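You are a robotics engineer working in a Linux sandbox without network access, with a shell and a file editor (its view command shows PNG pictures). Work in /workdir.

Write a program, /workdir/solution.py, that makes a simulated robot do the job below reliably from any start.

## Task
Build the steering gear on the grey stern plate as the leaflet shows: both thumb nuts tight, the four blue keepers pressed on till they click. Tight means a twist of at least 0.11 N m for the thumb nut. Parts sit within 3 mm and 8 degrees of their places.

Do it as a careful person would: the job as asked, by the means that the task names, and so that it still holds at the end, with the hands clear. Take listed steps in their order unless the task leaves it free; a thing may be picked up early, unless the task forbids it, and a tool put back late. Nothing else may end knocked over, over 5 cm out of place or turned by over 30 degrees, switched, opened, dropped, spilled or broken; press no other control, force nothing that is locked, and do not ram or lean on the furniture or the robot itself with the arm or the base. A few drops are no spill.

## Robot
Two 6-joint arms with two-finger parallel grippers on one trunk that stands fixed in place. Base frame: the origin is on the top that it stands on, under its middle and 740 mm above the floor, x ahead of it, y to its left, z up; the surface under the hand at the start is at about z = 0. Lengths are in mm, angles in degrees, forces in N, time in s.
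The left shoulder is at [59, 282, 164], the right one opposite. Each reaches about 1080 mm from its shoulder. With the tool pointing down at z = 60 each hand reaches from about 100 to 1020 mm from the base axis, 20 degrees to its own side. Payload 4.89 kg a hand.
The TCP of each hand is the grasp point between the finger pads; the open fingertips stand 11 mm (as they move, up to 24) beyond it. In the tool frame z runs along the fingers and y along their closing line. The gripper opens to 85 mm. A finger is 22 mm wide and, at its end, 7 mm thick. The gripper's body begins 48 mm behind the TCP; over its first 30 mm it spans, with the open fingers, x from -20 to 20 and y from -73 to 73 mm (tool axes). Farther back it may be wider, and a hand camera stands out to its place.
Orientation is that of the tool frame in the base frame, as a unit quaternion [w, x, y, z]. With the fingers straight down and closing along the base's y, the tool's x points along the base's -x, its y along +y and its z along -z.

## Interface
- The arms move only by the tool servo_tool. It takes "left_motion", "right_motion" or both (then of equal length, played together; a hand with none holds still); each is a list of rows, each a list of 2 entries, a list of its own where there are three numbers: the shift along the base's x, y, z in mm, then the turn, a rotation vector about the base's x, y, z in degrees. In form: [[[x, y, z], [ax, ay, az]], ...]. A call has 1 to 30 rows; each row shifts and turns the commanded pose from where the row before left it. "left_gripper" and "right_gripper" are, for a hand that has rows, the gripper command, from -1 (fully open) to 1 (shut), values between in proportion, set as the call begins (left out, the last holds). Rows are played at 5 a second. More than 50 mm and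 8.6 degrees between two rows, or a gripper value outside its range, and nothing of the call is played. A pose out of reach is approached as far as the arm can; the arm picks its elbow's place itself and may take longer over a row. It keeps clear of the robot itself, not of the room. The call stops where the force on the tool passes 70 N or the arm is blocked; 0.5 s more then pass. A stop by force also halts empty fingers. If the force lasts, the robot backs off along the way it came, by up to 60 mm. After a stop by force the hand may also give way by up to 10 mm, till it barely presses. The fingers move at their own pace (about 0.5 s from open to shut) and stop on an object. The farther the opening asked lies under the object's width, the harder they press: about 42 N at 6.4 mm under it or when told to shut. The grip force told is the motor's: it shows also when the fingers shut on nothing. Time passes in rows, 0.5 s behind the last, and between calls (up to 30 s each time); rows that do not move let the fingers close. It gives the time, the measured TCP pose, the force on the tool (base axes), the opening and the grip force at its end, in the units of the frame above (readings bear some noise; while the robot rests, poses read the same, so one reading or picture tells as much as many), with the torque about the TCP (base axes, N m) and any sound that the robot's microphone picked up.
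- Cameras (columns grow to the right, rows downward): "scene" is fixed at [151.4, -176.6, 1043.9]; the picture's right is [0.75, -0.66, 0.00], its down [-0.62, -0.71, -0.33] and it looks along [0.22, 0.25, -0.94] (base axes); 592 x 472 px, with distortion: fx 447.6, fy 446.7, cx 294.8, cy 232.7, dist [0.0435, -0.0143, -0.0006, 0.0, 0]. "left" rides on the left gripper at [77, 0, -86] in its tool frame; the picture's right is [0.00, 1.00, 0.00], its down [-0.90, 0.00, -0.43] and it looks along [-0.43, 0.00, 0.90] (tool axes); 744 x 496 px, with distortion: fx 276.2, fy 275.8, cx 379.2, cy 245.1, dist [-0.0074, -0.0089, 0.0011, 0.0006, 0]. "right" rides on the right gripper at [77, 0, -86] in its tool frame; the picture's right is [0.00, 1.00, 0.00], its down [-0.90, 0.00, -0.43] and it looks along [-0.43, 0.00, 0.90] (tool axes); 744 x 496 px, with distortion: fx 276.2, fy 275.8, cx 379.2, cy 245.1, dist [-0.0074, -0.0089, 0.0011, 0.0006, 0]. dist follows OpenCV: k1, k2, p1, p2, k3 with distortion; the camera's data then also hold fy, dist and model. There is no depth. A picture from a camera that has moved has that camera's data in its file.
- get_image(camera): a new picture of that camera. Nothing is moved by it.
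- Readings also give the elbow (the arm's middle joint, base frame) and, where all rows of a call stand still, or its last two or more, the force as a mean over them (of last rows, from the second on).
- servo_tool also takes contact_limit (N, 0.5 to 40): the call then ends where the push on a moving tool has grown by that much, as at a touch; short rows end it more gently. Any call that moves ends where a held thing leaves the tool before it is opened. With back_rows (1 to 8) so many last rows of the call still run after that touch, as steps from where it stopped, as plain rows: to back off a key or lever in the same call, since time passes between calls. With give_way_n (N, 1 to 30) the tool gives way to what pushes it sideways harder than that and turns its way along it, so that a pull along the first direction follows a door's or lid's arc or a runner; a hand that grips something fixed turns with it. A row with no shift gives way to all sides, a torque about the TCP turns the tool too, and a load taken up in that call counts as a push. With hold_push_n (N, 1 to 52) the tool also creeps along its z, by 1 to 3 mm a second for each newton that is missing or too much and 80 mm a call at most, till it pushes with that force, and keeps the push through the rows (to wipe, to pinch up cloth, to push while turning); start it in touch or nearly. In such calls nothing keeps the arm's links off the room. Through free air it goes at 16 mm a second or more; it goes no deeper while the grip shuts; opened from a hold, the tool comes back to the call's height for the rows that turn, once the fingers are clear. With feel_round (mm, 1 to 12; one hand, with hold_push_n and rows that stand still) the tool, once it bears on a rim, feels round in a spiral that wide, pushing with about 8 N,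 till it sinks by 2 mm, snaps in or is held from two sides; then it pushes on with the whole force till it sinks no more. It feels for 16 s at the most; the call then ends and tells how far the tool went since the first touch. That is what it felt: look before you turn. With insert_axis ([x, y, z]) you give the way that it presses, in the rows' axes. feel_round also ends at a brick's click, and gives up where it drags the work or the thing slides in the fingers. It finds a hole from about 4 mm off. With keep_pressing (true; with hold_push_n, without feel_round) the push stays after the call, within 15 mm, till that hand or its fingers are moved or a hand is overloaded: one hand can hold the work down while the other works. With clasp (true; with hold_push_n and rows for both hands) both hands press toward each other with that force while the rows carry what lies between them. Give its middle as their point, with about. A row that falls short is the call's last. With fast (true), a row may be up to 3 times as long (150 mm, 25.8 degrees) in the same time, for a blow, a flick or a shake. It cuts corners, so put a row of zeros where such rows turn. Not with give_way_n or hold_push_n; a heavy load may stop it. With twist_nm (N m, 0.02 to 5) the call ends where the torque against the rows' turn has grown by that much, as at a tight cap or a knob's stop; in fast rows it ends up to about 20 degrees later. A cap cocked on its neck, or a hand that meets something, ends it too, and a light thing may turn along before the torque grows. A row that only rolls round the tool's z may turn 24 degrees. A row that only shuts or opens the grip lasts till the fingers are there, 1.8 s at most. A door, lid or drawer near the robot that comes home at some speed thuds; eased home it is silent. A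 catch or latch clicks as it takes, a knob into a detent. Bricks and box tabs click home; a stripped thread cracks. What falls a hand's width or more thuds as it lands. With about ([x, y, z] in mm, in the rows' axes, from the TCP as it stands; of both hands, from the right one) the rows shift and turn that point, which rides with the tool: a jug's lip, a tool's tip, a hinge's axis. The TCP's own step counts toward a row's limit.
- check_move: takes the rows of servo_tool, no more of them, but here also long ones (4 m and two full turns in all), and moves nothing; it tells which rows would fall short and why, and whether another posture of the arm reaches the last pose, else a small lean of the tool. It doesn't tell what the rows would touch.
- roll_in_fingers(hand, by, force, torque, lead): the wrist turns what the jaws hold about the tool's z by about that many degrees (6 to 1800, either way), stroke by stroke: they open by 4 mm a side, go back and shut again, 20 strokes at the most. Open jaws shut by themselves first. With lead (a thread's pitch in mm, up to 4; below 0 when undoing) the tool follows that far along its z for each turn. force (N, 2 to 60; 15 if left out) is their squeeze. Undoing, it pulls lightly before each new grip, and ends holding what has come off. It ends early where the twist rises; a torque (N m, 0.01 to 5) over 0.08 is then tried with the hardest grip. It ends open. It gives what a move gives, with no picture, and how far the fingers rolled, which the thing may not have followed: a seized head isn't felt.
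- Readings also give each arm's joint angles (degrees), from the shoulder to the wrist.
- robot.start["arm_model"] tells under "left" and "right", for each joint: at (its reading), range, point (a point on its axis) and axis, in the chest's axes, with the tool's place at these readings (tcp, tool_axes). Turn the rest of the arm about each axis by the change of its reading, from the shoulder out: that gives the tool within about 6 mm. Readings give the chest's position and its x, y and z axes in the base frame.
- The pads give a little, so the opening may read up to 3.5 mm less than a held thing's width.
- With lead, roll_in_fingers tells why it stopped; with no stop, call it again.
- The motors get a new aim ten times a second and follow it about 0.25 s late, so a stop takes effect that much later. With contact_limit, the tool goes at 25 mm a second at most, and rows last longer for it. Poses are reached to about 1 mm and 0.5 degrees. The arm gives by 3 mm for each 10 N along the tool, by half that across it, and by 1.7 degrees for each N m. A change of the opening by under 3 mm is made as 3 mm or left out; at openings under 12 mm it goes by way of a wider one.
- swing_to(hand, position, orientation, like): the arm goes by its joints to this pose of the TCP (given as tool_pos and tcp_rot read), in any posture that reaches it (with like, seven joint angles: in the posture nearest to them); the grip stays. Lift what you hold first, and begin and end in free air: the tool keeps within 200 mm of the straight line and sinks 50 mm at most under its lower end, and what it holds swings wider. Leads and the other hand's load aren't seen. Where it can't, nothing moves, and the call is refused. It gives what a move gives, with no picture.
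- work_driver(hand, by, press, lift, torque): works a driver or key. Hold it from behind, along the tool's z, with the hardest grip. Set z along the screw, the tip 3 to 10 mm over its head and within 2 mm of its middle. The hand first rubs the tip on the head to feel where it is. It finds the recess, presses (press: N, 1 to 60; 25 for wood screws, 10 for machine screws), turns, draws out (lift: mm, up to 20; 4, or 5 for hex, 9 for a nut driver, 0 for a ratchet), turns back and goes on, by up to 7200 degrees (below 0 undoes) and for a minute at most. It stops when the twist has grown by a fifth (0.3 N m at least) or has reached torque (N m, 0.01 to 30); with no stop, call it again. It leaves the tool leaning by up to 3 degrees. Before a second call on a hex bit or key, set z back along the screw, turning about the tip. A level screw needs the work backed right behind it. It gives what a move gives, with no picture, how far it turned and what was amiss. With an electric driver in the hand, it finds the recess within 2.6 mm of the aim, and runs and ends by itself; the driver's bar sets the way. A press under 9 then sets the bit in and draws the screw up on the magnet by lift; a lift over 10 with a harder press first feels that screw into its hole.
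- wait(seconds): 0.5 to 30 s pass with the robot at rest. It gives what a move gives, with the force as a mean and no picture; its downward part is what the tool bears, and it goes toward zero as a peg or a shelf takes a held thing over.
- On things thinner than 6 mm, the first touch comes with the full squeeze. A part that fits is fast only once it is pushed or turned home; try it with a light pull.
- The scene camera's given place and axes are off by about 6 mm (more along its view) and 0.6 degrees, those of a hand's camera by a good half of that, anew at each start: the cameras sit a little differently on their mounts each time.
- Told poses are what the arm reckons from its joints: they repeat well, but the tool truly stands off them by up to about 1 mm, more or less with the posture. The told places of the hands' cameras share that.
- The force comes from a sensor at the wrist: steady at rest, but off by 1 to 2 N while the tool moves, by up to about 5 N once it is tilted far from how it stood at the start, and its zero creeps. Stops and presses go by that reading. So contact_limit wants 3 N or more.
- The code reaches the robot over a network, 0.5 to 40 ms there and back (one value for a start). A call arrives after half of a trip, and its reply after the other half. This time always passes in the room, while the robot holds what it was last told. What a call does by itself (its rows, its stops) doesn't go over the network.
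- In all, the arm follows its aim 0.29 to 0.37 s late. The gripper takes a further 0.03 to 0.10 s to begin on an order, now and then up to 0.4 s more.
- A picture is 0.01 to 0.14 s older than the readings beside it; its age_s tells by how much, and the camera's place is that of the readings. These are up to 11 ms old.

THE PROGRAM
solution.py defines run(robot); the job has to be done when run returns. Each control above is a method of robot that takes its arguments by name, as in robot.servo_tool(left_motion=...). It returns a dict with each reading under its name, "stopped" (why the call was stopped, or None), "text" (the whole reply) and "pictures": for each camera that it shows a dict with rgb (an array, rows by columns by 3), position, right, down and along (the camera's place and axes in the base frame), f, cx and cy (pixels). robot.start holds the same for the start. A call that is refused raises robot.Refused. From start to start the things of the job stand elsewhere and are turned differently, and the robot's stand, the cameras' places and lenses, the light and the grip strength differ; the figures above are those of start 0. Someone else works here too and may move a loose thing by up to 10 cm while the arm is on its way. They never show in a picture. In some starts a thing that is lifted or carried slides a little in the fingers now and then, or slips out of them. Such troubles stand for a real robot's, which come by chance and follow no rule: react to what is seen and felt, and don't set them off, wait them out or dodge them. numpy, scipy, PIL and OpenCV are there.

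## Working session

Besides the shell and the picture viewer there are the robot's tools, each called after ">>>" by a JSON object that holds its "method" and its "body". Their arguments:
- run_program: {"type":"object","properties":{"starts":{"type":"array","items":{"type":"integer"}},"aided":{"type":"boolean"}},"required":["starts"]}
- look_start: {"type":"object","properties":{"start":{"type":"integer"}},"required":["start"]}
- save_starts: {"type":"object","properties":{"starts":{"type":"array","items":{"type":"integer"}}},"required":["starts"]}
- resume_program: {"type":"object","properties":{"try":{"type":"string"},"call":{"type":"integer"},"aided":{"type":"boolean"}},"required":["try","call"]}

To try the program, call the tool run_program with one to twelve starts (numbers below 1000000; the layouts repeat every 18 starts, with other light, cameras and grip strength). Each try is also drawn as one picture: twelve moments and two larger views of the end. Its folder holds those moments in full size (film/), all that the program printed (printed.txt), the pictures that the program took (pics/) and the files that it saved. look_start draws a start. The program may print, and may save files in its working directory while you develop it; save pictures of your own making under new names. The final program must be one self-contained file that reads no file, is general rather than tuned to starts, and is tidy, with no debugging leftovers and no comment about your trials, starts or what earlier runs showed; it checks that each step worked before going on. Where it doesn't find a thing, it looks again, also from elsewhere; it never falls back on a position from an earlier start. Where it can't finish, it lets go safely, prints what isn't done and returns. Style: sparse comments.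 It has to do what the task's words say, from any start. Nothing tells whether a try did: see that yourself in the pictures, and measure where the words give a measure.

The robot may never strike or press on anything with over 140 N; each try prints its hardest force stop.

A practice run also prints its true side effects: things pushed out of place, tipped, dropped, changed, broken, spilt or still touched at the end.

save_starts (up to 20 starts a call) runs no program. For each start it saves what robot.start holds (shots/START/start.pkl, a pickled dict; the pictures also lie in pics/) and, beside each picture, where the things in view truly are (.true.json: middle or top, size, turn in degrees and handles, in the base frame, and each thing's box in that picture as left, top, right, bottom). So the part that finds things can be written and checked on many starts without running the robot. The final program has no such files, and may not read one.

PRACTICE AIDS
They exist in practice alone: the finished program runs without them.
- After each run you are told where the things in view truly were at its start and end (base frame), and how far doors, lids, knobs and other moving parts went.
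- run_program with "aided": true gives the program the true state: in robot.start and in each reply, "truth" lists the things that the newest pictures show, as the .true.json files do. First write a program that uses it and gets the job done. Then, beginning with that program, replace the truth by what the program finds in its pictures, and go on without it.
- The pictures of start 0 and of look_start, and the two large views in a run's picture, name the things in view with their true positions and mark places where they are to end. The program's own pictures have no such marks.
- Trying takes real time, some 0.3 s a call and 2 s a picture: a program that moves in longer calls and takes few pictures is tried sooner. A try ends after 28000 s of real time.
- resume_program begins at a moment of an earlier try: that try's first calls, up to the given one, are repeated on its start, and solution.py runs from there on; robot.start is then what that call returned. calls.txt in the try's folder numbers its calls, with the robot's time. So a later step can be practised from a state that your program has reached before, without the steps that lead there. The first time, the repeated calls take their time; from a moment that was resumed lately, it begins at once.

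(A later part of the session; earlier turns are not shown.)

```bash
cd /workdir && cat src/d_vision.py src/e_arm.py
```

```text
# ---------------------------------------------------------------- pictures and edge fitting

def nudge(step):
    return Pose(step[:3], spin(step[3:]))


def spreads(*values):
    """Information matrix for spreads of three shifts (mm) and three turns (degrees)."""
    values = np.array(values, float)
    values[3:] = np.radians(values[3:])
    return np.diag(values ** -2)


def spreads_in(frame, *values):
    axes = np.kron(np.eye(2), frame)
    return axes @ spreads(*values) @ axes.T


ARM_SCATTER = spreads(0.4, 0.4, 0.4, 0.1, 0.1, 0.1)
MOUNT_SCATTER = spreads(3, 3, 5, 0.4, 0.4, 0.4)


def in_sight(eye, points, bodies, balls):
    """Which points neither the bodies nor the balls hide from the eye."""
    lengths = np.linalg.norm(points - eye, axis=1, keepdims=True)
    rays = (points - eye) / lengths

    def through(centres, radii):
        along = np.clip(rays @ (centres - eye).T, 0, lengths)
        return ((centres - eye) ** 2).sum(1) - 2 * along * (rays @ (centres - eye).T) + along ** 2 < radii ** 2

    seen = ~through(balls[:, :3], balls[:, 3]).any(1)
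    bodies = list(bodies)
    if bodies:
        near = through(np.array([b.middle for b in bodies]), np.array([b.shape.radius + 1 for b in bodies]))
        for body, test in zip(bodies, near.T):
            test = test & seen
            if test.any():
                grow, slack = (0.6, 0.3) if body.name == "gripper" else (-0.1, 0.6)
                seen[test] = ~body.shape.hides(body.pose.local(eye), body.pose.local(points[test]), grow, slack)
    return seen


class Mount:
    """How a hand's camera truly sits, how it shows the plate's grey, and how far its arm's reckoning is off."""

    def __init__(self):
        self.error = np.zeros(6)
        self.bias = np.zeros(3)
        self.grey = np.full(3, 170.0, np.float32)


class View:
    """A picture with its camera; blockers and balls are the robot's own parts that may show in it."""

    def __init__(self, picture, mount, blockers=(), balls=()):
        u, _, vt = np.linalg.svd(np.array([picture["right"], picture["down"], picture["along"]], float).T)
        self.told = Pose(picture["position"], u @ vt)
        self.mount, self.own = mount, np.zeros(6)
        self.blockers, self.balls = list(blockers), np.reshape(balls, (-1, 4))
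        self.focus = np.array([picture["f"], picture.get("fy", picture["f"])], float)
        self.centre = np.array([picture["cx"], picture["cy"]], float)
        self.dist = np.array(picture.get("dist", np.zeros(5)), float)
        self.rgb = np.asarray(picture["rgb"], np.uint8)
        self.size = np.array(self.rgb.shape[1::-1])
        smooth = self.smooth()
        self.noise = max(0.8, float(np.median(np.linalg.norm(smooth[::3, 1:] - smooth[::3, :-1], axis=2))))

    @functools.lru_cache(maxsize=30)
    def smooth(self):
        return cv2.GaussianBlur(self.rgb.astype(np.float32), (0, 0), 0.6)

    @property
    def pose(self):
        return (self.told @ nudge(self.mount.error + self.own)).shifted(self.mount.bias)

    def pixels(self, local):
        depth = np.maximum(local[..., 2], 1.0)
        x, y = local[..., 0] / depth, local[..., 1] / depth
        k1, k2, p1, p2, k3 = self.dist
        r = np.minimum(x * x + y * y, 3.0)
        grow = 1 + r * (k1 + r * (k2 + r * k3))
        bent = np.stack([x * grow + 2 * p1 * x * y + p2 * (r + 2 * x * x),
                         y * grow + p1 * (r + 2 * y * y) + 2 * p2 * x * y], -1)
        return bent * self.focus + self.centre

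    def project(self, points):
        return self.pixels(self.pose.local(points))

    def rays(self, pixels):
        matrix = np.array([[self.focus[0], 0, self.centre[0]], [0, self.focus[1], self.centre[1]], [0, 0, 1]])
        flat = cv2.undistortPoints(np.asarray(pixels, float).reshape(-1, 1, 2), matrix, self.dist)[:, 0]
        return unit(np.c_[flat, np.ones(len(flat))] @ self.pose.R.T)

    def on_level(self, pixels, z):
        rays, eye = self.rays(pixels), self.pose.p
        return eye + rays * ((z - eye[2]) / np.minimum(rays[:, 2:], -1e-3))

    def scale(self, point):
        """Pixels to the millimetre at a point."""
        return self.focus[0] / max(self.pose.local(point)[2], 1.0)

    def shows(self, points, others=(), border=4):
        """Which points lie in the picture, unhidden by the robot and by the other bodies."""
        points = np.reshape(points, (-1, 3))
        pose = self.pose
        local = pose.local(points)
        uv = self.pixels(local)
        seen = (local[:, 2] > 20) & (uv > border).all(1) & (uv < self.size - 1 - border).all(1)
        seen[seen] = in_sight(pose.p, points[seen], itertools.chain(self.blockers, others), self.balls)
        return seen

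    def depths(self, bodies, step=3):
        """For every few pixels: how far off and how high the first known thing is, and which (-1 table, -2 robot)."""
        grid = np.stack(np.meshgrid(*[np.arange(step // 2, n + step // 2, step) for n in self.size]), -1)
        rays, eye = self.rays(grid), self.pose.p
        depth, which = eye[2] / np.maximum(-rays[:, 2], 1e-3), np.full(len(rays), -1)
        for i, body in list(enumerate(bodies)) + [(-2, body) for body in self.blockers]:
            to = body.middle - eye
            along = np.maximum(rays @ to, 0)
            test = np.flatnonzero(to @ to - along ** 2 < (body.shape.radius + 3) ** 2)
            near, far = body.shape.spans(body.pose.local(eye), rays[test] @ body.pose.R, 1.5)
            hit = np.where((near < far) & (far > 0), near, np.inf).min(1)
            first = hit < depth[test]
            depth[test[first]], which[test[first]] = hit[first], i
        for *centre, radius in self.balls:
            to = centre - eye
            hit = (rays @ to > 0) & (to @ to - (rays @ to) ** 2 < (radius + 8) ** 2)
            depth[hit], which[hit] = 0, -2
        return [values.reshape(grid.shape[:2]) for values in (depth, eye[2] + depth * rays[:, 2], which)]

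    def outline(self, body, others=()):
        """A body's visible edge points, their pixels and their normals in the picture."""
        eye = body.pose.local(self.pose.p)
        points, tangents, seen = body.shape.edges(eye)
        seen[seen] = ~body.shape.hides(eye, points[seen])
        points, tangents = body.pose(points[seen]), tangents[seen] @ body.pose.R.T
        seen = self.shows(points, others) & (np.abs((unit(points - self.pose.p) * tangents).sum(1)) < 0.97)
        points, tangents = points[seen], tangents[seen]
        uv = self.project(points)
        along = self.project(points + 0.05 * tangents) - uv
        return points, uv, unit(along[:, ::-1] * (1, -1))

    def edges_near(self, image, uv, normals, reach):
        """Offsets and strengths (0 to 1) of the edges that cross each point's normal."""
        steps = np.arange(-reach - 1, reach + 1.01, 0.5)
        profile = 0
        for side in (-1, 0, 1):
            at = (uv + side * normals[:, ::-1] * (1, -1))[:, None] + steps[:, None] * normals[:, None]
            at = at.astype(np.float32)
            profile = profile + cv2.remap(image, at[..., 0], at[..., 1], cv2.INTER_CUBIC,
                                          borderMode=cv2.BORDER_REPLICATE) / 3
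        slope = np.linalg.norm(profile[:, 2:] - profile[:, :-2], axis=2)
        before, peak, after = slope[:, :-2], slope[:, 1:-1], slope[:, 2:]
        offsets = steps[2:-2] + 0.25 * (before - after) / np.minimum(before - 2 * peak + after, -1e-6)
        strength = np.maximum(peak / self.noise - 1.5, 0)
        is_peak = (peak >= before) & (peak > after)
        return np.where(is_peak, offsets, 0), np.where(is_peak, strength / (strength + 4), 0)


def fit(views, loose, fixed=(), others=(), reach=6.0, mounts=False, cameras=True):
    """Moves bodies, and the cameras a little, till the bodies' edges lie on edges in the pictures.

    loose pairs each body that may move with the information matrix of its present pose. Fixed bodies
    steady the cameras; others only hide things. With mounts, the cameras' mounts are found too.
    """
    bodies = [body for body, _ in loose] + list(fixed)
    starts = [(body.middle, body.pose.R) for body, _ in loose]
    shared = list({id(view.mount): view.mount for view in views}.values()) if mounts else []
    first_view = len(loose) + len(shared)
    prior = linalg.block_diag(*[info for _, info in loose], *[MOUNT_SCATTER] * len(shared),
                              *[ARM_SCATTER * (1 if cameras else 1e4)] * len(views))
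    images = [view.smooth() for view in views]
    for span in np.geomspace(reach, 2.0, max(2, round(1.5 + 1.6 * np.log(reach / 2)))):
        slopes, offsets, strengths = [], [], []
        for (i, view), (j, body) in itertools.product(enumerate(views), enumerate(bodies)):
            points, uv, normals = view.outline(body, [b for b in itertools.chain(bodies, others) if b is not body])
            if len(points) < 3:
                continue
            pose = view.pose
            local = pose.local(points)
            pull = np.c_[normals, -(normals * local[:, :2]).sum(1) / local[:, 2]] * view.focus[0] / local[:, 2:]
            slope = np.zeros((len(points), len(prior) // 6, 6))
            slope[:, first_view + i] = -np.c_[pull, np.cross(local, pull)]
            if mounts:
                slope[:, len(loose) + shared.index(view.mount)] = slope[:, first_view + i]
            if j < len(loose):
                pull = pull @ pose.R.T
                slope[:, j] = np.c_[pull, np.cross(points - body.middle, pull)]
            found = view.edges_near(images[i], uv, normals, span)
            slopes.append(slope.reshape(len(points), -1))
            offsets.append(found[0])
            strengths.append(found[1])
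        if not slopes:
            return
        slope, offsets, strengths = np.vstack(slopes), np.vstack(offsets), np.vstack(strengths) ** 2
        moved = np.concatenate([np.r_[body.middle - p, rotvec(body.pose.R @ R.T)]
                                for (body, _), (p, R) in zip(loose, starts)]
                               + [mount.error for mount in shared] + [view.own * cameras for view in views])
        step = np.zeros(len(prior))
        for width in np.geomspace(span / 2, max(span / 4.5, 0.55), 5):
            near = strengths * np.exp(-0.5 * ((offsets - (slope @ step)[:, None]) / width) ** 2)
            total = near.sum(1) + 1e-9
            weight = total / (total + 0.15) / (0.6 + 0.5 * width ** 2)
            aim = (near * offsets).sum(1) / total
            step = np.linalg.solve(slope.T @ (slope * weight[:, None]) + prior, slope.T @ (weight * aim) - prior @ moved)
        step = step.reshape(-1, 6)
        for (body, _), move in zip(loose, step):
            body.pose = body.pose.turned(spin(move[3:]), body.middle).shifted(move[:3])
        for mount, move in zip(shared, step[len(loose):]):
            mount.error += move
        for view, move in zip(views, step[first_view:]):
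            view.own += move * cameras


def agreement(views, body, others=(), slack=0.8):
    """How well a body's edges show in the pictures (0 to 1), and how many edge points were in view."""
    scores = [np.zeros(0)]
    for view in views:
        _, uv, normals = view.outline(body, [b for b in others if b is not body])
        if len(uv):
            offsets, strengths = view.edges_near(view.smooth(), uv, normals, 2.5)
            scores.append((np.minimum(1, 2 * strengths) * np.exp(-0.5 * (offsets / slack) ** 2)).max(1))
    scores = np.concatenate(scores)
    return (scores.mean() if len(scores) else 0.0), len(scores)


# ---------------------------------------------------------------- arms

UPPER_ARM, FOREARM, WRIST_OFFSET, WRIST_LINK, TOOL_LENGTH = 425.0, 392.2, 133.3, 99.7, 242.0
CAMERA = Pose((77, 0, -86), np.array([[0, 1, 0], [-0.903, 0, -0.43], [-0.43, 0, 0.903]]).T)
STILL = [[0, 0, 0], [0, 0, 0]]


def upright(yaw):
    return rot(Z, yaw) @ DOWN


def stepped(pose, row):
    return pose.turned(spin(np.radians(row[1]))).shifted(row[0])


class Arm:
    """One arm: its kinematics, its commanded and measured pose, and its plain moves."""

    def __init__(self, robot, side):
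        self.robot, self.side = robot, side
        model = robot.start["arm_model"][side]
        self.base = np.add(model["point"][0], robot.start["chest position"])
        self.limits = np.delete(np.array(model["range"], float), 2, 0) + (4, -4)
        self.limits[4] = (18, 162)
        self.mirror = np.diag([1.0, 1.0 if side == "left" else -1.0, 1.0])
        self.mount = Mount()
        self.held, self.grasp, self.width, self.taken, self.booked = None, None, 0.0, None, []
        self.read(robot.start)
        self.aim = self.at
        self.opening = self.gap

    def read(self, reply):
        side = self.side
        w, x, y, z = reply[side + "_tcp_rot"]
        self.at = Pose(reply[side + "_tool_pos"] + self.mount.bias, Rotation.from_quat([x, y, z, w]).as_matrix())
        self.force = np.array(reply[side + "_force"], float)
        self.torque = np.array(reply[side + "_torque"], float)
        self.gap = float(reply[side + "_finger_gap"])
        self.squeeze = float(reply[side + "_grip_force"])
        self.text = reply["text"]
        if self.held:
            self.held.pose = self.at @ self.grasp
        return reply

    def joints(self, pose, strict=True):
        """Joint angles for a tool pose with the elbow up, or None; if strict, well inside their limits."""
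        R = self.mirror @ pose.R @ self.mirror
        wrist = self.mirror @ (pose.p - self.base) - TOOL_LENGTH * R[:, 2]
        out = np.hypot(*wrist[:2])
        if out < WRIST_OFFSET + (40 if strict else 20):
            return None
        q1 = -heading(wrist) - np.degrees(np.arcsin(WRIST_OFFSET / out))
        back = rot(Z, q1)
        wrist, R = back @ wrist, back @ R
        q5 = 90 + np.degrees(np.arcsin(np.clip(R[1, 2], -1, 1)))
        pitch = np.arctan2(-R[0, 2], -R[2, 2])
        x, z = wrist[0] - WRIST_LINK * np.cos(pitch), wrist[2] + WRIST_LINK * np.sin(pitch)
        bend = (x * x + z * z - UPPER_ARM ** 2 - FOREARM ** 2) / (2 * UPPER_ARM * FOREARM)
        if abs(bend) > (0.95 if strict else 0.99):
            return None
        q3 = np.arccos(bend)
        q2 = np.arctan2(x, z) - np.arctan2(FOREARM * np.sin(q3), UPPER_ARM + FOREARM * bend)
        q6 = heading((rot(X, 90 - q5) @ spin(-Y * pitch) @ R @ DOWN)[:, 0])
        q = np.array([wrap(q1), *np.degrees([q2, q3, q2 + q3 - pitch]), q5, q6])
        slack = -2.0 if strict else 3.5
        return q if ((q > self.limits[:, 0] - slack) & (q < self.limits[:, 1] + slack)).all() else None

    def forward(self, q):
        """The tool pose at joint angles, and balls (x, y, z, radius) that cover the arm's links."""
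        a, b, pitch = np.radians([q[1], q[1] + q[2], q[1] + q[2] - q[3]])
        elbow = UPPER_ARM * np.array([np.sin(a), 0, np.cos(a)])
        first = elbow + FOREARM * np.array([np.sin(b), 0, np.cos(b)])
        second = first - Y * WRIST_OFFSET
        link = np.array([np.cos(pitch), 0, -np.sin(pitch)])
        third = second + WRIST_LINK * link
        R = spin(Y * pitch) @ rot(X, q[4] - 90) @ rot(Z, q[5]) @ DOWN
        tool = R[:, 2]
        rods = ((-Z * 120, Z * 20, 64, 3), (-Y * 60, -Y * 150, 62, 2), (-Y * 138, elbow - Y * 138, 50, 8),
                (elbow - Y * 150, elbow, 62, 3), (elbow, first, 44, 8), (first + Y * 25, second, 44, 4),
                (second - 25 * link, third, 44, 3), (third - 25 * tool, third + 130 * tool, 42, 5))
        turn = self.mirror @ rot(Z, -q[0])
        balls = np.vstack([np.c_[np.linspace(start, end, count) @ turn.T + self.base, np.full(count, radius)]
                           for start, end, radius, count in rods])
        return Pose(turn @ (third + TOOL_LENGTH * tool) + self.base, turn @ R @ self.mirror), balls

    def rows(self, poses, step=45.0, turn=8.3):
        """Rows through the poses, in tenths of a millimetre and of a degree."""
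        rows, last = [], self.aim
        for pose in poses:
            distance, swing = last.gap_to(pose)
            for left in range(int(max(1, np.ceil(distance / step - 0.1), np.ceil(swing / turn - 0.01))), 0, -1):
                row = np.round([(pose.p - last.p) / left, np.degrees(rotvec(pose.R @ last.R.T)) / left], 1)
                last = stepped(last, row)
                rows.append(row.tolist())
        return rows

    def allowed(self, poses):
        """Whether the robot itself would let the tool pass through these poses."""
        poses = [poses[i] for i in np.unique(np.linspace(0, len(poses) - 1, 26).round().astype(int))]
        try:
            reply = self.robot.check_move(**{self.side + "_motion": self.rows(poses, 2000, 160)})
        except self.robot.Refused:
            return False
        return "fall short" not in reply["text"]

    def play(self, rows, gap=None, **options):
        """Plays rows, keeping track of the commanded pose; tells why they were stopped, if they were."""
        if gap is not None:
            self.opening = gap
            options[self.side + "_gripper"] = float(np.clip(1 - gap / 42.6, -1, 1))
        for i in range(0, len(rows), 30):
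            part = rows[i:i + 30]
            stopped = self.read(self.robot.servo_tool(**{self.side + "_motion": part}, **options))["stopped"]
            if stopped:
                line = np.sum([row[0] for row in part], axis=0)
                rest = self.at.p - self.aim.p
                if "row's line" in stopped and line.any() and np.linalg.norm(np.cross(rest, unit(line))) < 2:
                    turning = np.any([row[1] for row in part]) and self.aim.gap_to(self.at)[1] > 0.5
                    self.aim = Pose(self.aim.p + unit(line) * (rest @ unit(line)), self.at.R if turning else self.aim.R)
                else:
                    self.aim = self.at
                return stopped
            self.aim = functools.reduce(stepped, part, self.aim)
        return None

    def move(self, *poses, step=45.0, turn=8.3, gap=None, **options):
        return self.play(self.rows(poses, step, turn), gap, **options)

    def glide(self, *poses, **options):
        """A move through free air that has to arrive."""
        stopped = self.move(*poses, **options)
        off, askew = self.aim.gap_to(self.at)
        if not stopped and (off > 1.5 or askew > 1):
            self.rest()
            off, askew = self.aim.gap_to(self.at)
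        if stopped or off > 3 or askew > 2:
            self.aim = self.at
            raise Trouble(f"the {self.side} arm didn't arrive: {stopped}")
        blend = spin(0.25 * rotvec(self.at.R @ self.aim.R.T))
        self.aim = self.aim.turned(blend).shifted(0.25 * (self.at.p - self.aim.p))

    def rest(self, seconds=0.5):
        return self.read(self.robot.wait(seconds=seconds))

    def grip(self, gap):
        self.play([STILL], gap)

    def holds(self):
        return max(1.0, self.width - 5) < self.gap < self.width + 2.5

    def zigzag(self):
        """Shifts that come down on a place from side to side, which keeps the joints from sticking short of it."""
        across = unit(np.cross(Z, self.aim.p - self.base))
        return [side * across + up * Z for side, up in ((2, 6), (-1.5, 4.5), (1, 3), (-0.6, 1.5), (0, 0))]

    def steer(self, poses):
        """Goes through the poses, and once more if the last was missed."""
        self.glide(*poses, step=8, turn=3)
        error = (poses[-1].p - self.at.p) * (1, 1, 0)
        if np.linalg.norm(error) > 0.25:
            self.glide(*[pose.shifted(0.6 * error) for pose in poses], step=8, turn=3)

    def roll(self, degrees, pace, gap, rise=0.0, **options):
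        """Sets the fingers, then turns the upright tool clockwise; tells whether that was stopped."""
        first = np.clip(degrees, -min(pace, 8), min(pace, 8))
        count = int(np.ceil(abs(degrees - first) / pace))
        rows = [STILL, [[0, 0, round(rise, 1)], [0, 0, round(-first, 1)]]]
        rows += [[[0, 0, 0], [0, 0, round((first - degrees) / count, 1)]] for _ in range(count)]
        return self.play(rows, gap, **options)

    def feel(self, shift, step, limit):
        """Moves straight on till the push has grown by limit; tells whether it has."""
        stopped = self.move(self.aim.shifted(shift), step=step, contact_limit=limit)
        if stopped and "as much as was asked" not in stopped:
            raise Trouble(f"the {self.side} arm was stopped: {stopped}")
        return bool(stopped)

    def bodies(self):
        return gripper_at(self.at, self.gap)

    def balls(self, q, gap=None):
        """Balls that cover the arm's links, its hand and what that holds."""
        pose, links = self.forward(q)
        h = (self.opening if gap is None else gap) / 2
        tip = tip_reach(2 * h)
        hand = [(0, side * y, z, r) for side in (1, -1)
                for y, z, r in ((h + 4, tip - 7, 15), (h + 9, tip - 29, 17), (h + 15, tip - 55, 25), (42, -80, 32))]
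        hand += [(0, 0, -66, 29), (80, 0, -105, 29), (50, 0, -113, 23), (-43, 0, -101, 30)]
        if self.held:
            hand += [(*self.grasp(ball[:3]), ball[3]) for ball in self.held.shape.balls]
        hand = np.array(hand)
        return np.vstack([links, np.c_[pose(hand[:, :3]), hand[:, 3]]])
```

```bash
cd /workdir && cat src/f_cell.py src/g_find.py
```

```text
# ---------------------------------------------------------------- moving about

OPEN = 85.2
LINK_BALLS = 36


def block(x0, x1, y0, y1, top, frame=Pose()):
    return Body(Shape([(x0, x1, y0, y1, 0, top)], step=max(10.0, (x1 - x0) / 30)), frame, "zone")


def viewpoint(target, azimuth, slant, distance, roll=0.0, squint=14.0):
    """The tool pose whose camera sees a target from a compass direction, slant off the vertical."""
    frame = rot(Z, azimuth - 180) @ rot(Y, -slant)
    R = frame @ rot(Z, roll) @ rot(Y, squint) @ DOWN
    return Pose(np.asarray(target) + distance * frame[:, 2] - R @ CAMERA.p, R)


def backed(pose, distance):
    return pose.shifted(-distance * pose.R[:, 2])


class Cell:
    """Both arms, what stands round them, and moves that keep clear of it."""

    def __init__(self, robot):
        self.arms = [Arm(robot, side) for side in SIDES]
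        self.fixtures, self.parts = [Body(TRUNK, Pose(), "trunk")], []
        mast = Body(Shape([], [(0, 0, 35, -100, 1000)], step=20), Pose((0, 0, 110), rot(Y, -18.5)), "zone")
        self.zones = [mast, block(-400, 260, -300, 300, 300, Pose((0, 0, 850)))]
        self.floor = 285.0
        self.random = np.random.default_rng(0)

    def other(self, arm):
        return self.arms[arm is self.arms[0]]

    def things(self, *but):
        """All that is known to stand on the table."""
        held = [arm.held for arm in self.arms]
        return [body for body in self.fixtures + self.parts if body not in but and body not in held]

    def now(self, arm):
        q = arm.joints(arm.aim, strict=False)
        if q is None:
            raise Trouble(f"the {arm.side} arm stands at the end of its reach")
        return q

    def room(self, arm, joints, gap=None, hand=True, alone=False):
        """The arm's least clearance at each set of joint angles; without hand, the fingers may be near things."""
        balls = np.array([arm.balls(q, gap) for q in joints])
        own = np.linalg.norm(balls[:, :13, None, :3] - balls[:, None, LINK_BALLS - 5:, :3], axis=3)
        own = (own - balls[:, :13, None, 3] - balls[:, None, LINK_BALLS - 5:, 3]).min((1, 2))
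        balls = balls[:, 3:]
        centres, radii = balls[..., :3].reshape(-1, 3), balls[..., 3]
        room = balls[..., 2].copy()
        room[:, LINK_BALLS - 3:] -= self.floor
        for body in self.things():
            room = np.minimum(room, body.distance(centres, 110).reshape(room.shape))
        if not hand:
            room[:, LINK_BALLS - 3:] = np.inf
        for body in self.zones:
            room = np.minimum(room, body.distance(centres, 110).reshape(room.shape))
        other = self.other(arm)
        theirs = np.vstack([other.balls(q) for q in [self.now(other)] + other.booked])[:3 if alone else None]
        room = np.minimum(room, (cdist(centres, theirs[:, :3]) - theirs[:, 3]).min(1).reshape(room.shape))
        return np.minimum((room - radii).min(1), own)

    def clear(self, arm, pose, margin=8.0, **options):
        q = arm.joints(pose)
        return q is not None and self.room(arm, [q], **options)[0] > margin

    def routes(self, arm, goal):
        """Ways to a pose, shortest first: straight up, across by the joints, straight down."""
        def column(pose, level):
            count = int(np.ceil(max(level - pose.p[2], 0) / 25))
            return [pose.shifted(Z * rise) for rise in np.linspace(0, max(level - pose.p[2], 0), count + 1)]

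        def usable(poses):
            joints = [arm.joints(pose, strict=False) for pose in poses]
            if any(q is None for q in joints):
                return False
            room = self.room(arm, joints, hand=False)
            return room.min() > min(6.0, room[0] - 1)

        def across(*stops):
            joints = np.vstack([np.linspace(a, b, 2 + int(np.abs((b - a) / (3, 3, 3, 5, 6, 8)).max()))[1:]
                                for a, b in zip(stops, stops[1:])])
            if min(self.room(arm, joints[::4]).min(), self.room(arm, stops).min()) > 9 < self.room(arm, joints).min():
                return [arm.forward(q)[0] for q in joints]

        ends = []
        for level in (0, 70, 105, 140, 180, 230, 320, 400):
            up, down = column(arm.aim, level), column(goal, level)
            if (len(up) + len(down) > 2 or not level) and usable(up) and usable(down):
                ends.append((up[1:], arm.joints(up[-1], strict=False), arm.joints(down[-1], strict=False), down[-2::-1]))
                middle = across(*ends[-1][1:3])
                if middle:
                    yield up[1:] + middle + down[-2::-1]
        ends = [end for end in ends if self.room(arm, end[1:3]).min() > 9]
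        for attempt in range(150 if ends else 0):
            up, a, b, down = ends[self.random.integers(len(ends))]
            vias = [a + (b - a) * share + self.random.normal((0, -12, -12, -10, 0, 0), (25, 20, 20, 25, 15, 20))
                    for share in np.sort(self.random.random(1 + attempt % 2))]
            middle = across(a, *np.clip(vias, *arm.limits.T), b)
            if middle:
                yield up + middle + down

    def travel(self, arm, goal, shoo=True):
        """Takes the tool to a pose; the other arm makes way if it has to."""
        if max(arm.aim.gap_to(goal)) < 0.01:
            return
        for route in itertools.islice(self.routes(arm, goal), 6):
            if arm.allowed(route):
                return arm.glide(*thinned(arm.aim, route))
        if not shoo:
            raise Trouble(f"the {arm.side} arm finds no way")
        self.make_way(arm, [goal])
        self.travel(arm, goal, shoo=False)

    def make_way(self, arm, poses, wanted=60.0):
        """Parks the other arm well away from where this one is and from these poses of it."""
        other = self.other(arm)
        joints = [q for q in (arm.joints(pose, strict=False) for pose in poses) if q is not None]
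        joints += [q + (self.now(arm) - q) * share for q in joints[:1] for share in (0.25, 0.5, 0.75, 1)]
        swept = np.vstack([arm.balls(q)[3:] for q in joints])

        def apart(q):
            balls = other.balls(q)[3:]
            return (cdist(balls[:, :3], swept[:, :3]) - balls[:, 3:] - swept[:, 3]).min()

        here = self.now(other)
        places = [np.array([q1, q2, q3, q2 + q3 + lift, 90, here[5] * 0.5]) for q1 in range(-160, 101, 20)
                  for q2, q3, lift in ((-10, 100, 0), (-35, 115, 30), (-10, 70, 60), (-40, 80, 70))]
        places = [q for q, room in zip(places, self.room(other, places, alone=True)) if room > 30]
        merit = [min(apart(q), wanted) - 0.05 * np.abs(q - here)[:4].sum() for q in places]
        for i in np.argsort(merit)[::-1][:8]:
            if merit[i] <= min(apart(here), wanted):
                return
            try:
                return self.travel(other, other.forward(places[i])[0], shoo=False)
            except Trouble:
                continue

    def look(self, arm):
        """A picture from the arm's camera, taken at rest."""
        other = self.other(arm)
        other.read(arm.rest())
        picture = arm.robot.get_image(camera=arm.side)["pictures"][arm.side]
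        balls = np.vstack([arm.forward(self.now(arm))[1][:LINK_BALLS - 12], other.forward(self.now(other))[1]])
        return View(picture, arm.mount, arm.bodies()[:2] + other.bodies(), balls)

    def look_from(self, choices, shoo=True):
        """A list with a picture from the first of these (arm, pose) that can be reached, if any can."""
        tries = 0
        for arm, pose in choices:
            if tries < 4 and self.clear(arm, pose, 10, alone=shoo):
                tries += 1
                try:
                    self.travel(arm, pose, shoo)
                except Trouble:
                    continue
                return [self.look(arm)]
        return []


def thinned(start, route):
    """The route with only as many poses as the rows need."""
    kept, skipped = [start], []
    for pose, after in zip(route, route[1:]):
        skipped.append(pose.p)
        distance, turn = kept[-1].gap_to(after)
        line = unit(after.p - kept[-1].p + 1e-9)
        if distance > 47 or turn > 8.2 or np.linalg.norm(np.cross(skipped - kept[-1].p, line), axis=1).max() > 1:
            kept.append(pose)
            skipped = []
    return kept[1:] + route[-1:]


# ---------------------------------------------------------------- finding the fixtures

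def greenness(rgb):
    rgb = np.asarray(rgb, np.float32)
    return (rgb[..., 1] - (rgb[..., 0] + rgb[..., 2]) / 2) / (rgb.sum(-1) + 30)


def sample(image, uv):
    uv = np.clip(np.round(uv).astype(int), 0, np.array(image.shape[1::-1]) - 1)
    return image[uv[..., 1], uv[..., 0]]


def mean_map(views, images, points):
    """The mean over the views of what their images hold at points; 0 where none shows them."""
    total, count = np.zeros(len(points)), np.zeros(len(points))
    for view, image in zip(views, images):
        seen = view.shows(points)
        total += seen * sample(image, view.project(points))
        count += seen
    return total / np.maximum(count, 1)


def guess_plate(views):
    """The plate's pose, from the grey patches that it and its stands make on the green mat."""
    cell, half = 4.0, 68
    grid = np.stack(np.meshgrid(np.arange(-150, 850, cell), np.arange(-650, 650, cell), [8.0], indexing="ij"), -1)[:, :, 0]
    grey = [np.clip((0.08 - greenness(view.smooth())) * 25, -1, 1) for view in views]
    plan = mean_map(views, grey, grid.reshape(-1, 3)).reshape(grid.shape[:2]).astype(np.float32)
    patch = np.stack(np.meshgrid(*[np.arange(-half, half + 1) * cell] * 2, [2.0], indexing="ij"), -1).reshape(-1, 3)
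    found = []
    for yaw in range(0, 360, 6):
        local = patch @ rot(Z, yaw)
        apart = np.minimum(*[Body(shape, Pose()).distance(local, 30) for shape in (PLATE, STANDS)])
        pattern = np.select([apart < 0, apart < 28], [1 / np.sum(apart < 0), -1 / np.sum((apart >= 0) & (apart < 28))])
        match = cv2.matchTemplate(plan, pattern.reshape(2 * half + 1, -1).astype(np.float32), cv2.TM_CCORR)
        i, j = np.unravel_index(match.argmax(), match.shape)
        found.append((match[i, j], Pose(grid[i + half, j + half] * (1, 1, 0), rot(Z, yaw))))
    return max(found, key=lambda pair: pair[0])[1]


def guess_leaflet(views, plate):
    """The leaflet's pose: the sloping white face beyond the plate."""
    face = np.array([(x, y, 0) for x in (6, 40, 100) for y in np.linspace(-203, 203, 15)])
    beside = np.array([(x, y, 0) for x in (6, 40, 100) for y in (-220, 220)] * 3
                      + [(-7, y, 9) for y in np.linspace(-203, 203, 15)])
    white = []
    for view in views:
        level = np.median(sample(view.smooth(), view.project(plate([(-50, y, 12) for y in range(-80, 0, 4)]))))
        white.append(np.clip(2 * view.smooth().min(2) / max(level, 60) - 1, 0, 1))

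    def best(xs, ys, yaws):
        poses = [Pose((x, y, LEAFLET_FOOT), rot(Z, yaw) @ rot(Y, -LEAFLET_SLOPE)) for x in xs for y in ys for yaw in yaws]
        shade = mean_map(views, white, np.vstack([pose(np.vstack([face, beside])) for pose in poses])).reshape(len(poses), -1)
        return poses[np.argmax(shade[:, :len(face)].mean(1) - shade[:, len(face):].mean(1))]

    ahead = heading(plate.R[:, 0])
    pose = best(plate.p[0] + np.arange(120, 400, 10), plate.p[1] + np.arange(-300, 300, 15), ahead + np.arange(-12, 13, 4))
    return best(pose.p[0] + np.arange(-12, 13, 3), pose.p[1] + np.arange(-16, 17, 4), heading(pose.R[:, 0]) + np.arange(-4, 5))


def plate_grey(views, plate):
    points = plate.pose([(x, y, 12.2) for x in range(-70, -15, 10) for y in range(-80, 81, 10)])
    return np.median(np.vstack([sample(view.smooth(), view.project(points))[view.shows(points, [plate])]
                                for view in views]), axis=0).astype(np.float32)


# ---------------------------------------------------------------- finding the parts

VOXEL = 3.0
GREY_KINDS = ("servo", "horn", "nut")
SURE = 0.66


def colour_masks(view, behind):
    """For each kind of part: the pixels that speak for it, and those that say nothing.

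    behind names, for every third pixel, the known thing that would show there without the part.
    """
    def showing(*names):
        return np.kron(np.isin(behind, names), np.ones((3, 3), bool))[:view.size[1], :view.size[0]]

    def tint(low, high, least, darkest=0.12):
        return ((hue - low) % 360 < high - low) & (rich > least) & (light > darkest)

    hue, rich, light = cv2.split(cv2.cvtColor(view.smooth() / view.mount.grey, cv2.COLOR_RGB2HSV))
    masks = {"red tiller": tint(-15, 14, 0.45), "green tiller": tint(112, 143, 0.52, 0.08),
             "drag link": tint(16, 35, 0.45), "tie bar": tint(43, 64, 0.45, 0.6),
             "keeper": tint(208, 245, 0.3, 0.25), "bush": tint(33, 46, 0.45) | tint(33, 108, 0.5) & (light < 0.9)}
    masks = {kind: (mask, showing(kind)) for kind, mask in masks.items()}
    table, grey = showing("table"), rich < 0.23
    paler, darker = np.zeros((2, *table.shape), bool)
    for name in ("plate", "stands"):
        flat = cv2.erode(showing(name).astype(np.float32), np.ones((5, 5)))
        usual = cv2.blur(light * flat, (61, 61)) / (cv2.blur(flat, (61, 61)) + 1e-6)
        paler |= (flat > 0) & (light > 1.2 * usual)
        darker |= (flat > 0) & (light < 0.7 * usual)
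    warm = tint(10, 60, 0.045, 0.3) & showing("plate", "stands")
    dark = (light < 0.75) & (grey | tint(190, 260, 0, 0)) | (light < 0.1)
    masks["servo"] = dark & (table | darker), dark
    masks["horn"] = grey & (light > 0.6) & (table | paler | warm), grey & ~table
    masks["nut"] = grey & (table | paler | warm), ~table
    return masks


def clouds(views, known, kinds, low, high):
    """For each kind, the points between two corners that most views show in its colour."""
    axes = [np.arange(a, b, VOXEL, dtype=np.float32) for a, b in zip(low, high)]
    points = np.stack(np.meshgrid(*axes, indexing="ij"), -1).reshape(-1, 3)
    alive = np.arange(len(points))
    yes, no = np.zeros((2, len(kinds), len(points)), np.float32)
    names = np.array([body.name for body in known] + ["robot", "table"])
    for view in views:
        depth, height, which = view.depths(known)
        behind = names[which]
        for name, level in (("plate", 13.5), ("stands", 5.3)):
            behind[(behind == name) & (np.abs(height - level) > 1)] = "post"
        local = view.pose.local(points[alive]).astype(np.float32)
        uv = np.round(view.pixels(local)).astype(int)
        inside = np.flatnonzero((local[:, 2] > 40) & (uv >= 0).all(1) & (uv < view.size).all(1))
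        distance = np.linalg.norm(local[inside], axis=1)
        visible = distance < depth[uv[inside, 1] // 3, uv[inside, 0] // 3] + 1
        at, (u, v) = alive[inside[visible]], uv[inside[visible]].T
        weight = np.minimum(1.0, 330 / distance[visible]) ** 2
        masks = colour_masks(view, behind)
        for k, kind in enumerate(kinds):
            mask, mute = masks[kind]
            mask = mask & ~mute if kind not in GREY_KINDS else cv2.erode(mask.astype(np.uint8), np.ones((3, 3)))
            hit = cv2.dilate(mask.astype(np.uint8), np.ones((5, 5) if kind in GREY_KINDS else (3, 3)))[v, u] > 0
            yes[k, at] += weight * hit
            no[k, at] += weight * ~hit * np.where(mute[v, u], 0.3, 1)
        alive = alive[(no[:, alive] < 2.5 + yes[:, alive]).any(0)]
    solid = (yes > min(1.6, 0.45 * len(views))) & (no < 0.4 * yes)
    return {kind: points[solid[k]].astype(float) for k, kind in enumerate(kinds)}


def clumps(cloud, known, margin):
    """The cloud's separate clumps outside the known things."""
    for body in known:
        cloud = cloud[body.distance(cloud, 6) > max(margin, 3 * (body.name == "leaflet"))]
    if len(cloud) < 8:
        return []
    cells = tuple(np.round((cloud - cloud.min(0)) / VOXEL).astype(int).T)
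    solid = np.zeros(np.max(cells, axis=1) + 1, bool)
    solid[cells] = True
    labels = ndimage.label(solid, np.ones((3, 3, 3)))[0][cells]
    return [cloud[labels == label] for label in np.unique(labels) if np.sum(labels == label) >= 8]


@functools.lru_cache(maxsize=None)
def coloured_core(kind):
    """Points that fill the part, without its pins and stock."""
    shape = SHAPES[kind]
    points = np.stack(np.meshgrid(*[np.arange(a + 0.7, b, 1.5) for a, b in zip(shape.low, shape.high)]), -1).reshape(-1, 3)
    thick = Shape(shape.boxes, shape.cylinders[shape.cylinders[:, 2] > 4], step=10)
    return points[thick.distance(points) < 0.8]


def long_axis(points):
    return np.linalg.eigh(np.cov(points.T))[1][:, -1]


def guesses(kind, clump, near):
    """The poses that a part may have in a clump of its colour."""
    core = coloured_core(kind)
    if kind in ROUND:
        turns = [between(Z, axis) for axis in [Z, -Z] + [rot(Z, yaw) @ (1, 0, 0.1) for yaw in range(0, 360, 30)]]
    else:
        boxy = kind in ("servo", "horn")
        axis = long_axis(clump * (1, 1, not boxy))
        own = (Y if kind == "servo" else X) if boxy else long_axis(core)
        rolls = range(0, 360, 90) if boxy else (0, 45, 90, 135) if kind in LINKS else range(0, 360, 30)
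        level = [rot(Z, heading(sign * axis)) @ between(own, (1, 0, sign * axis[2] / np.hypot(*axis[:2])))
                 if kind != "servo" else rot(Z, heading(sign * axis) - 90) for sign in (1, -1)]
        turns = [rot(axis, roll) @ R for roll in rolls for R in level[:1 if kind in LINKS else 2]]
    poses = []
    frame = rot(Z, heading(long_axis(clump)))
    for R in turns:
        turned = core @ R.T
        spans = [np.percentile(points @ frame, (2, 98), axis=0).mean(0) for points in (clump, turned)]
        body = Body(SHAPES[kind], Pose(frame @ (spans[0] - spans[1]), R))
        drop = headroom(body, near)
        poses.append(body.pose.shifted(-Z * (drop if abs(drop) < 14 else 0)))
    return poses


def headroom(body, near):
    """How far a body would fall; below zero where it is sunk in."""
    points = body.points
    drops = [points[:, 2].min()]
    for thing in near:
        lifts = np.arange(-15, 6.0)
        free = [thing.distance(points[::3] + Z * lift, 1).min() > -1.5 for lift in lifts]
        if free[-1] and not all(free):
            drops.append(-lifts[np.flatnonzero(np.logical_not(free))[-1]] - 2)
    return min(drops)


def fitness(body, views, near):
    """How well a body shows in the views where it is, and rests on something there (0 to 1)."""
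    score, count = agreement(views, body, near, slack=1.0)
    gap = min([body.points[:, 2].min()] + [body.clearance(thing) for thing in near])
    return score * min(1, count / 60) / (1 + 0.12 * max(0, abs(gap) - 2))


def best_views(views, body, others, count):
    """The views that show a body best, from directions that differ."""
    marks = body.points[::max(1, len(body.points) // 25)]
    merit = np.array([view.shows(marks, others).mean() * min(view.scale(body.middle), 2.0) for view in views])
    sights = unit([view.pose.p - body.middle for view in views])
    chosen = []
    while len(chosen) < count and merit.max() > 0.1:
        chosen.append(views[merit.argmax()])
        merit *= np.clip(np.linalg.norm(sights - sights[merit.argmax()], axis=1) / 0.6, 0, 1)
    return chosen


def refit(body, views, near, reach, cameras=False):
    fit(views, [(body, spreads(4, 4, 4, 10, 10, 10))], others=near, reach=reach, cameras=cameras)
    return body


def settle(bodies, views, near):
    """The best of these guesses once they are fitted to the views, and its fitness."""
    def ranked(bodies):
        return sorted(((body, fitness(body, views, near)) for body in bodies), key=lambda pair: -pair[1])

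    leaders = [body for body, _ in ranked(refit(body, views, near, 6) for body in bodies)[:3]]
    best = leaders[0]
    leaders += [Body(best.shape, best.pose.shifted(4 * way), best.name) for way in np.vstack([best.pose.R.T, -best.pose.R.T])]
    return ranked(refit(body, views, near, 4) for body in leaders)[0]


def identify(kind, clump, views, known):
    """The part that fits a clump best, and how surely it is one (0 to 1)."""
    near = [body for body in known if body.distance(clump.mean(0)[None])[0] < 110]
    bodies = [Body(SHAPES[kind], pose, kind) for pose in guesses(kind, clump, near)]
    views = best_views(views, bodies[0], near, 4)
    if len(views) < 2:
        return bodies[0], 0.0
    body, score = settle(bodies, views, near)
    return body, score * min(1.0, 1.6 * np.mean(body.distance(clump) < 6))


def find_parts(views, known, wanted, low, high):
    """The wanted parts (kind: how many) that show between two corners, each with its sureness."""
    found = []
    cloud = clouds(views, known, list(wanted), low, high)
    for kind in sorted(wanted, key=list(KIT).index):
        size = len(coloured_core(kind)) / 8 * 1.5 + 60
        for _ in range(wanted[kind]):
            things = known + [body for body, _ in found]
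            best = None, 0.45
            candidates = clumps(cloud[kind], things, 3.5 if kind in GREY_KINDS else 0)
            for clump in sorted(candidates, key=lambda clump: abs(np.log(len(clump) / size)))[:6]:
                if best[1] < SURE and 0.08 < len(clump) / size < 6:
                    best = max(best, identify(kind, clump, views, things), key=lambda pair: pair[1])
            if best[0]:
                found.append(best)
                cloud[kind] = cloud[kind][best[0].distance(cloud[kind], 8) > 5]
    return found
```

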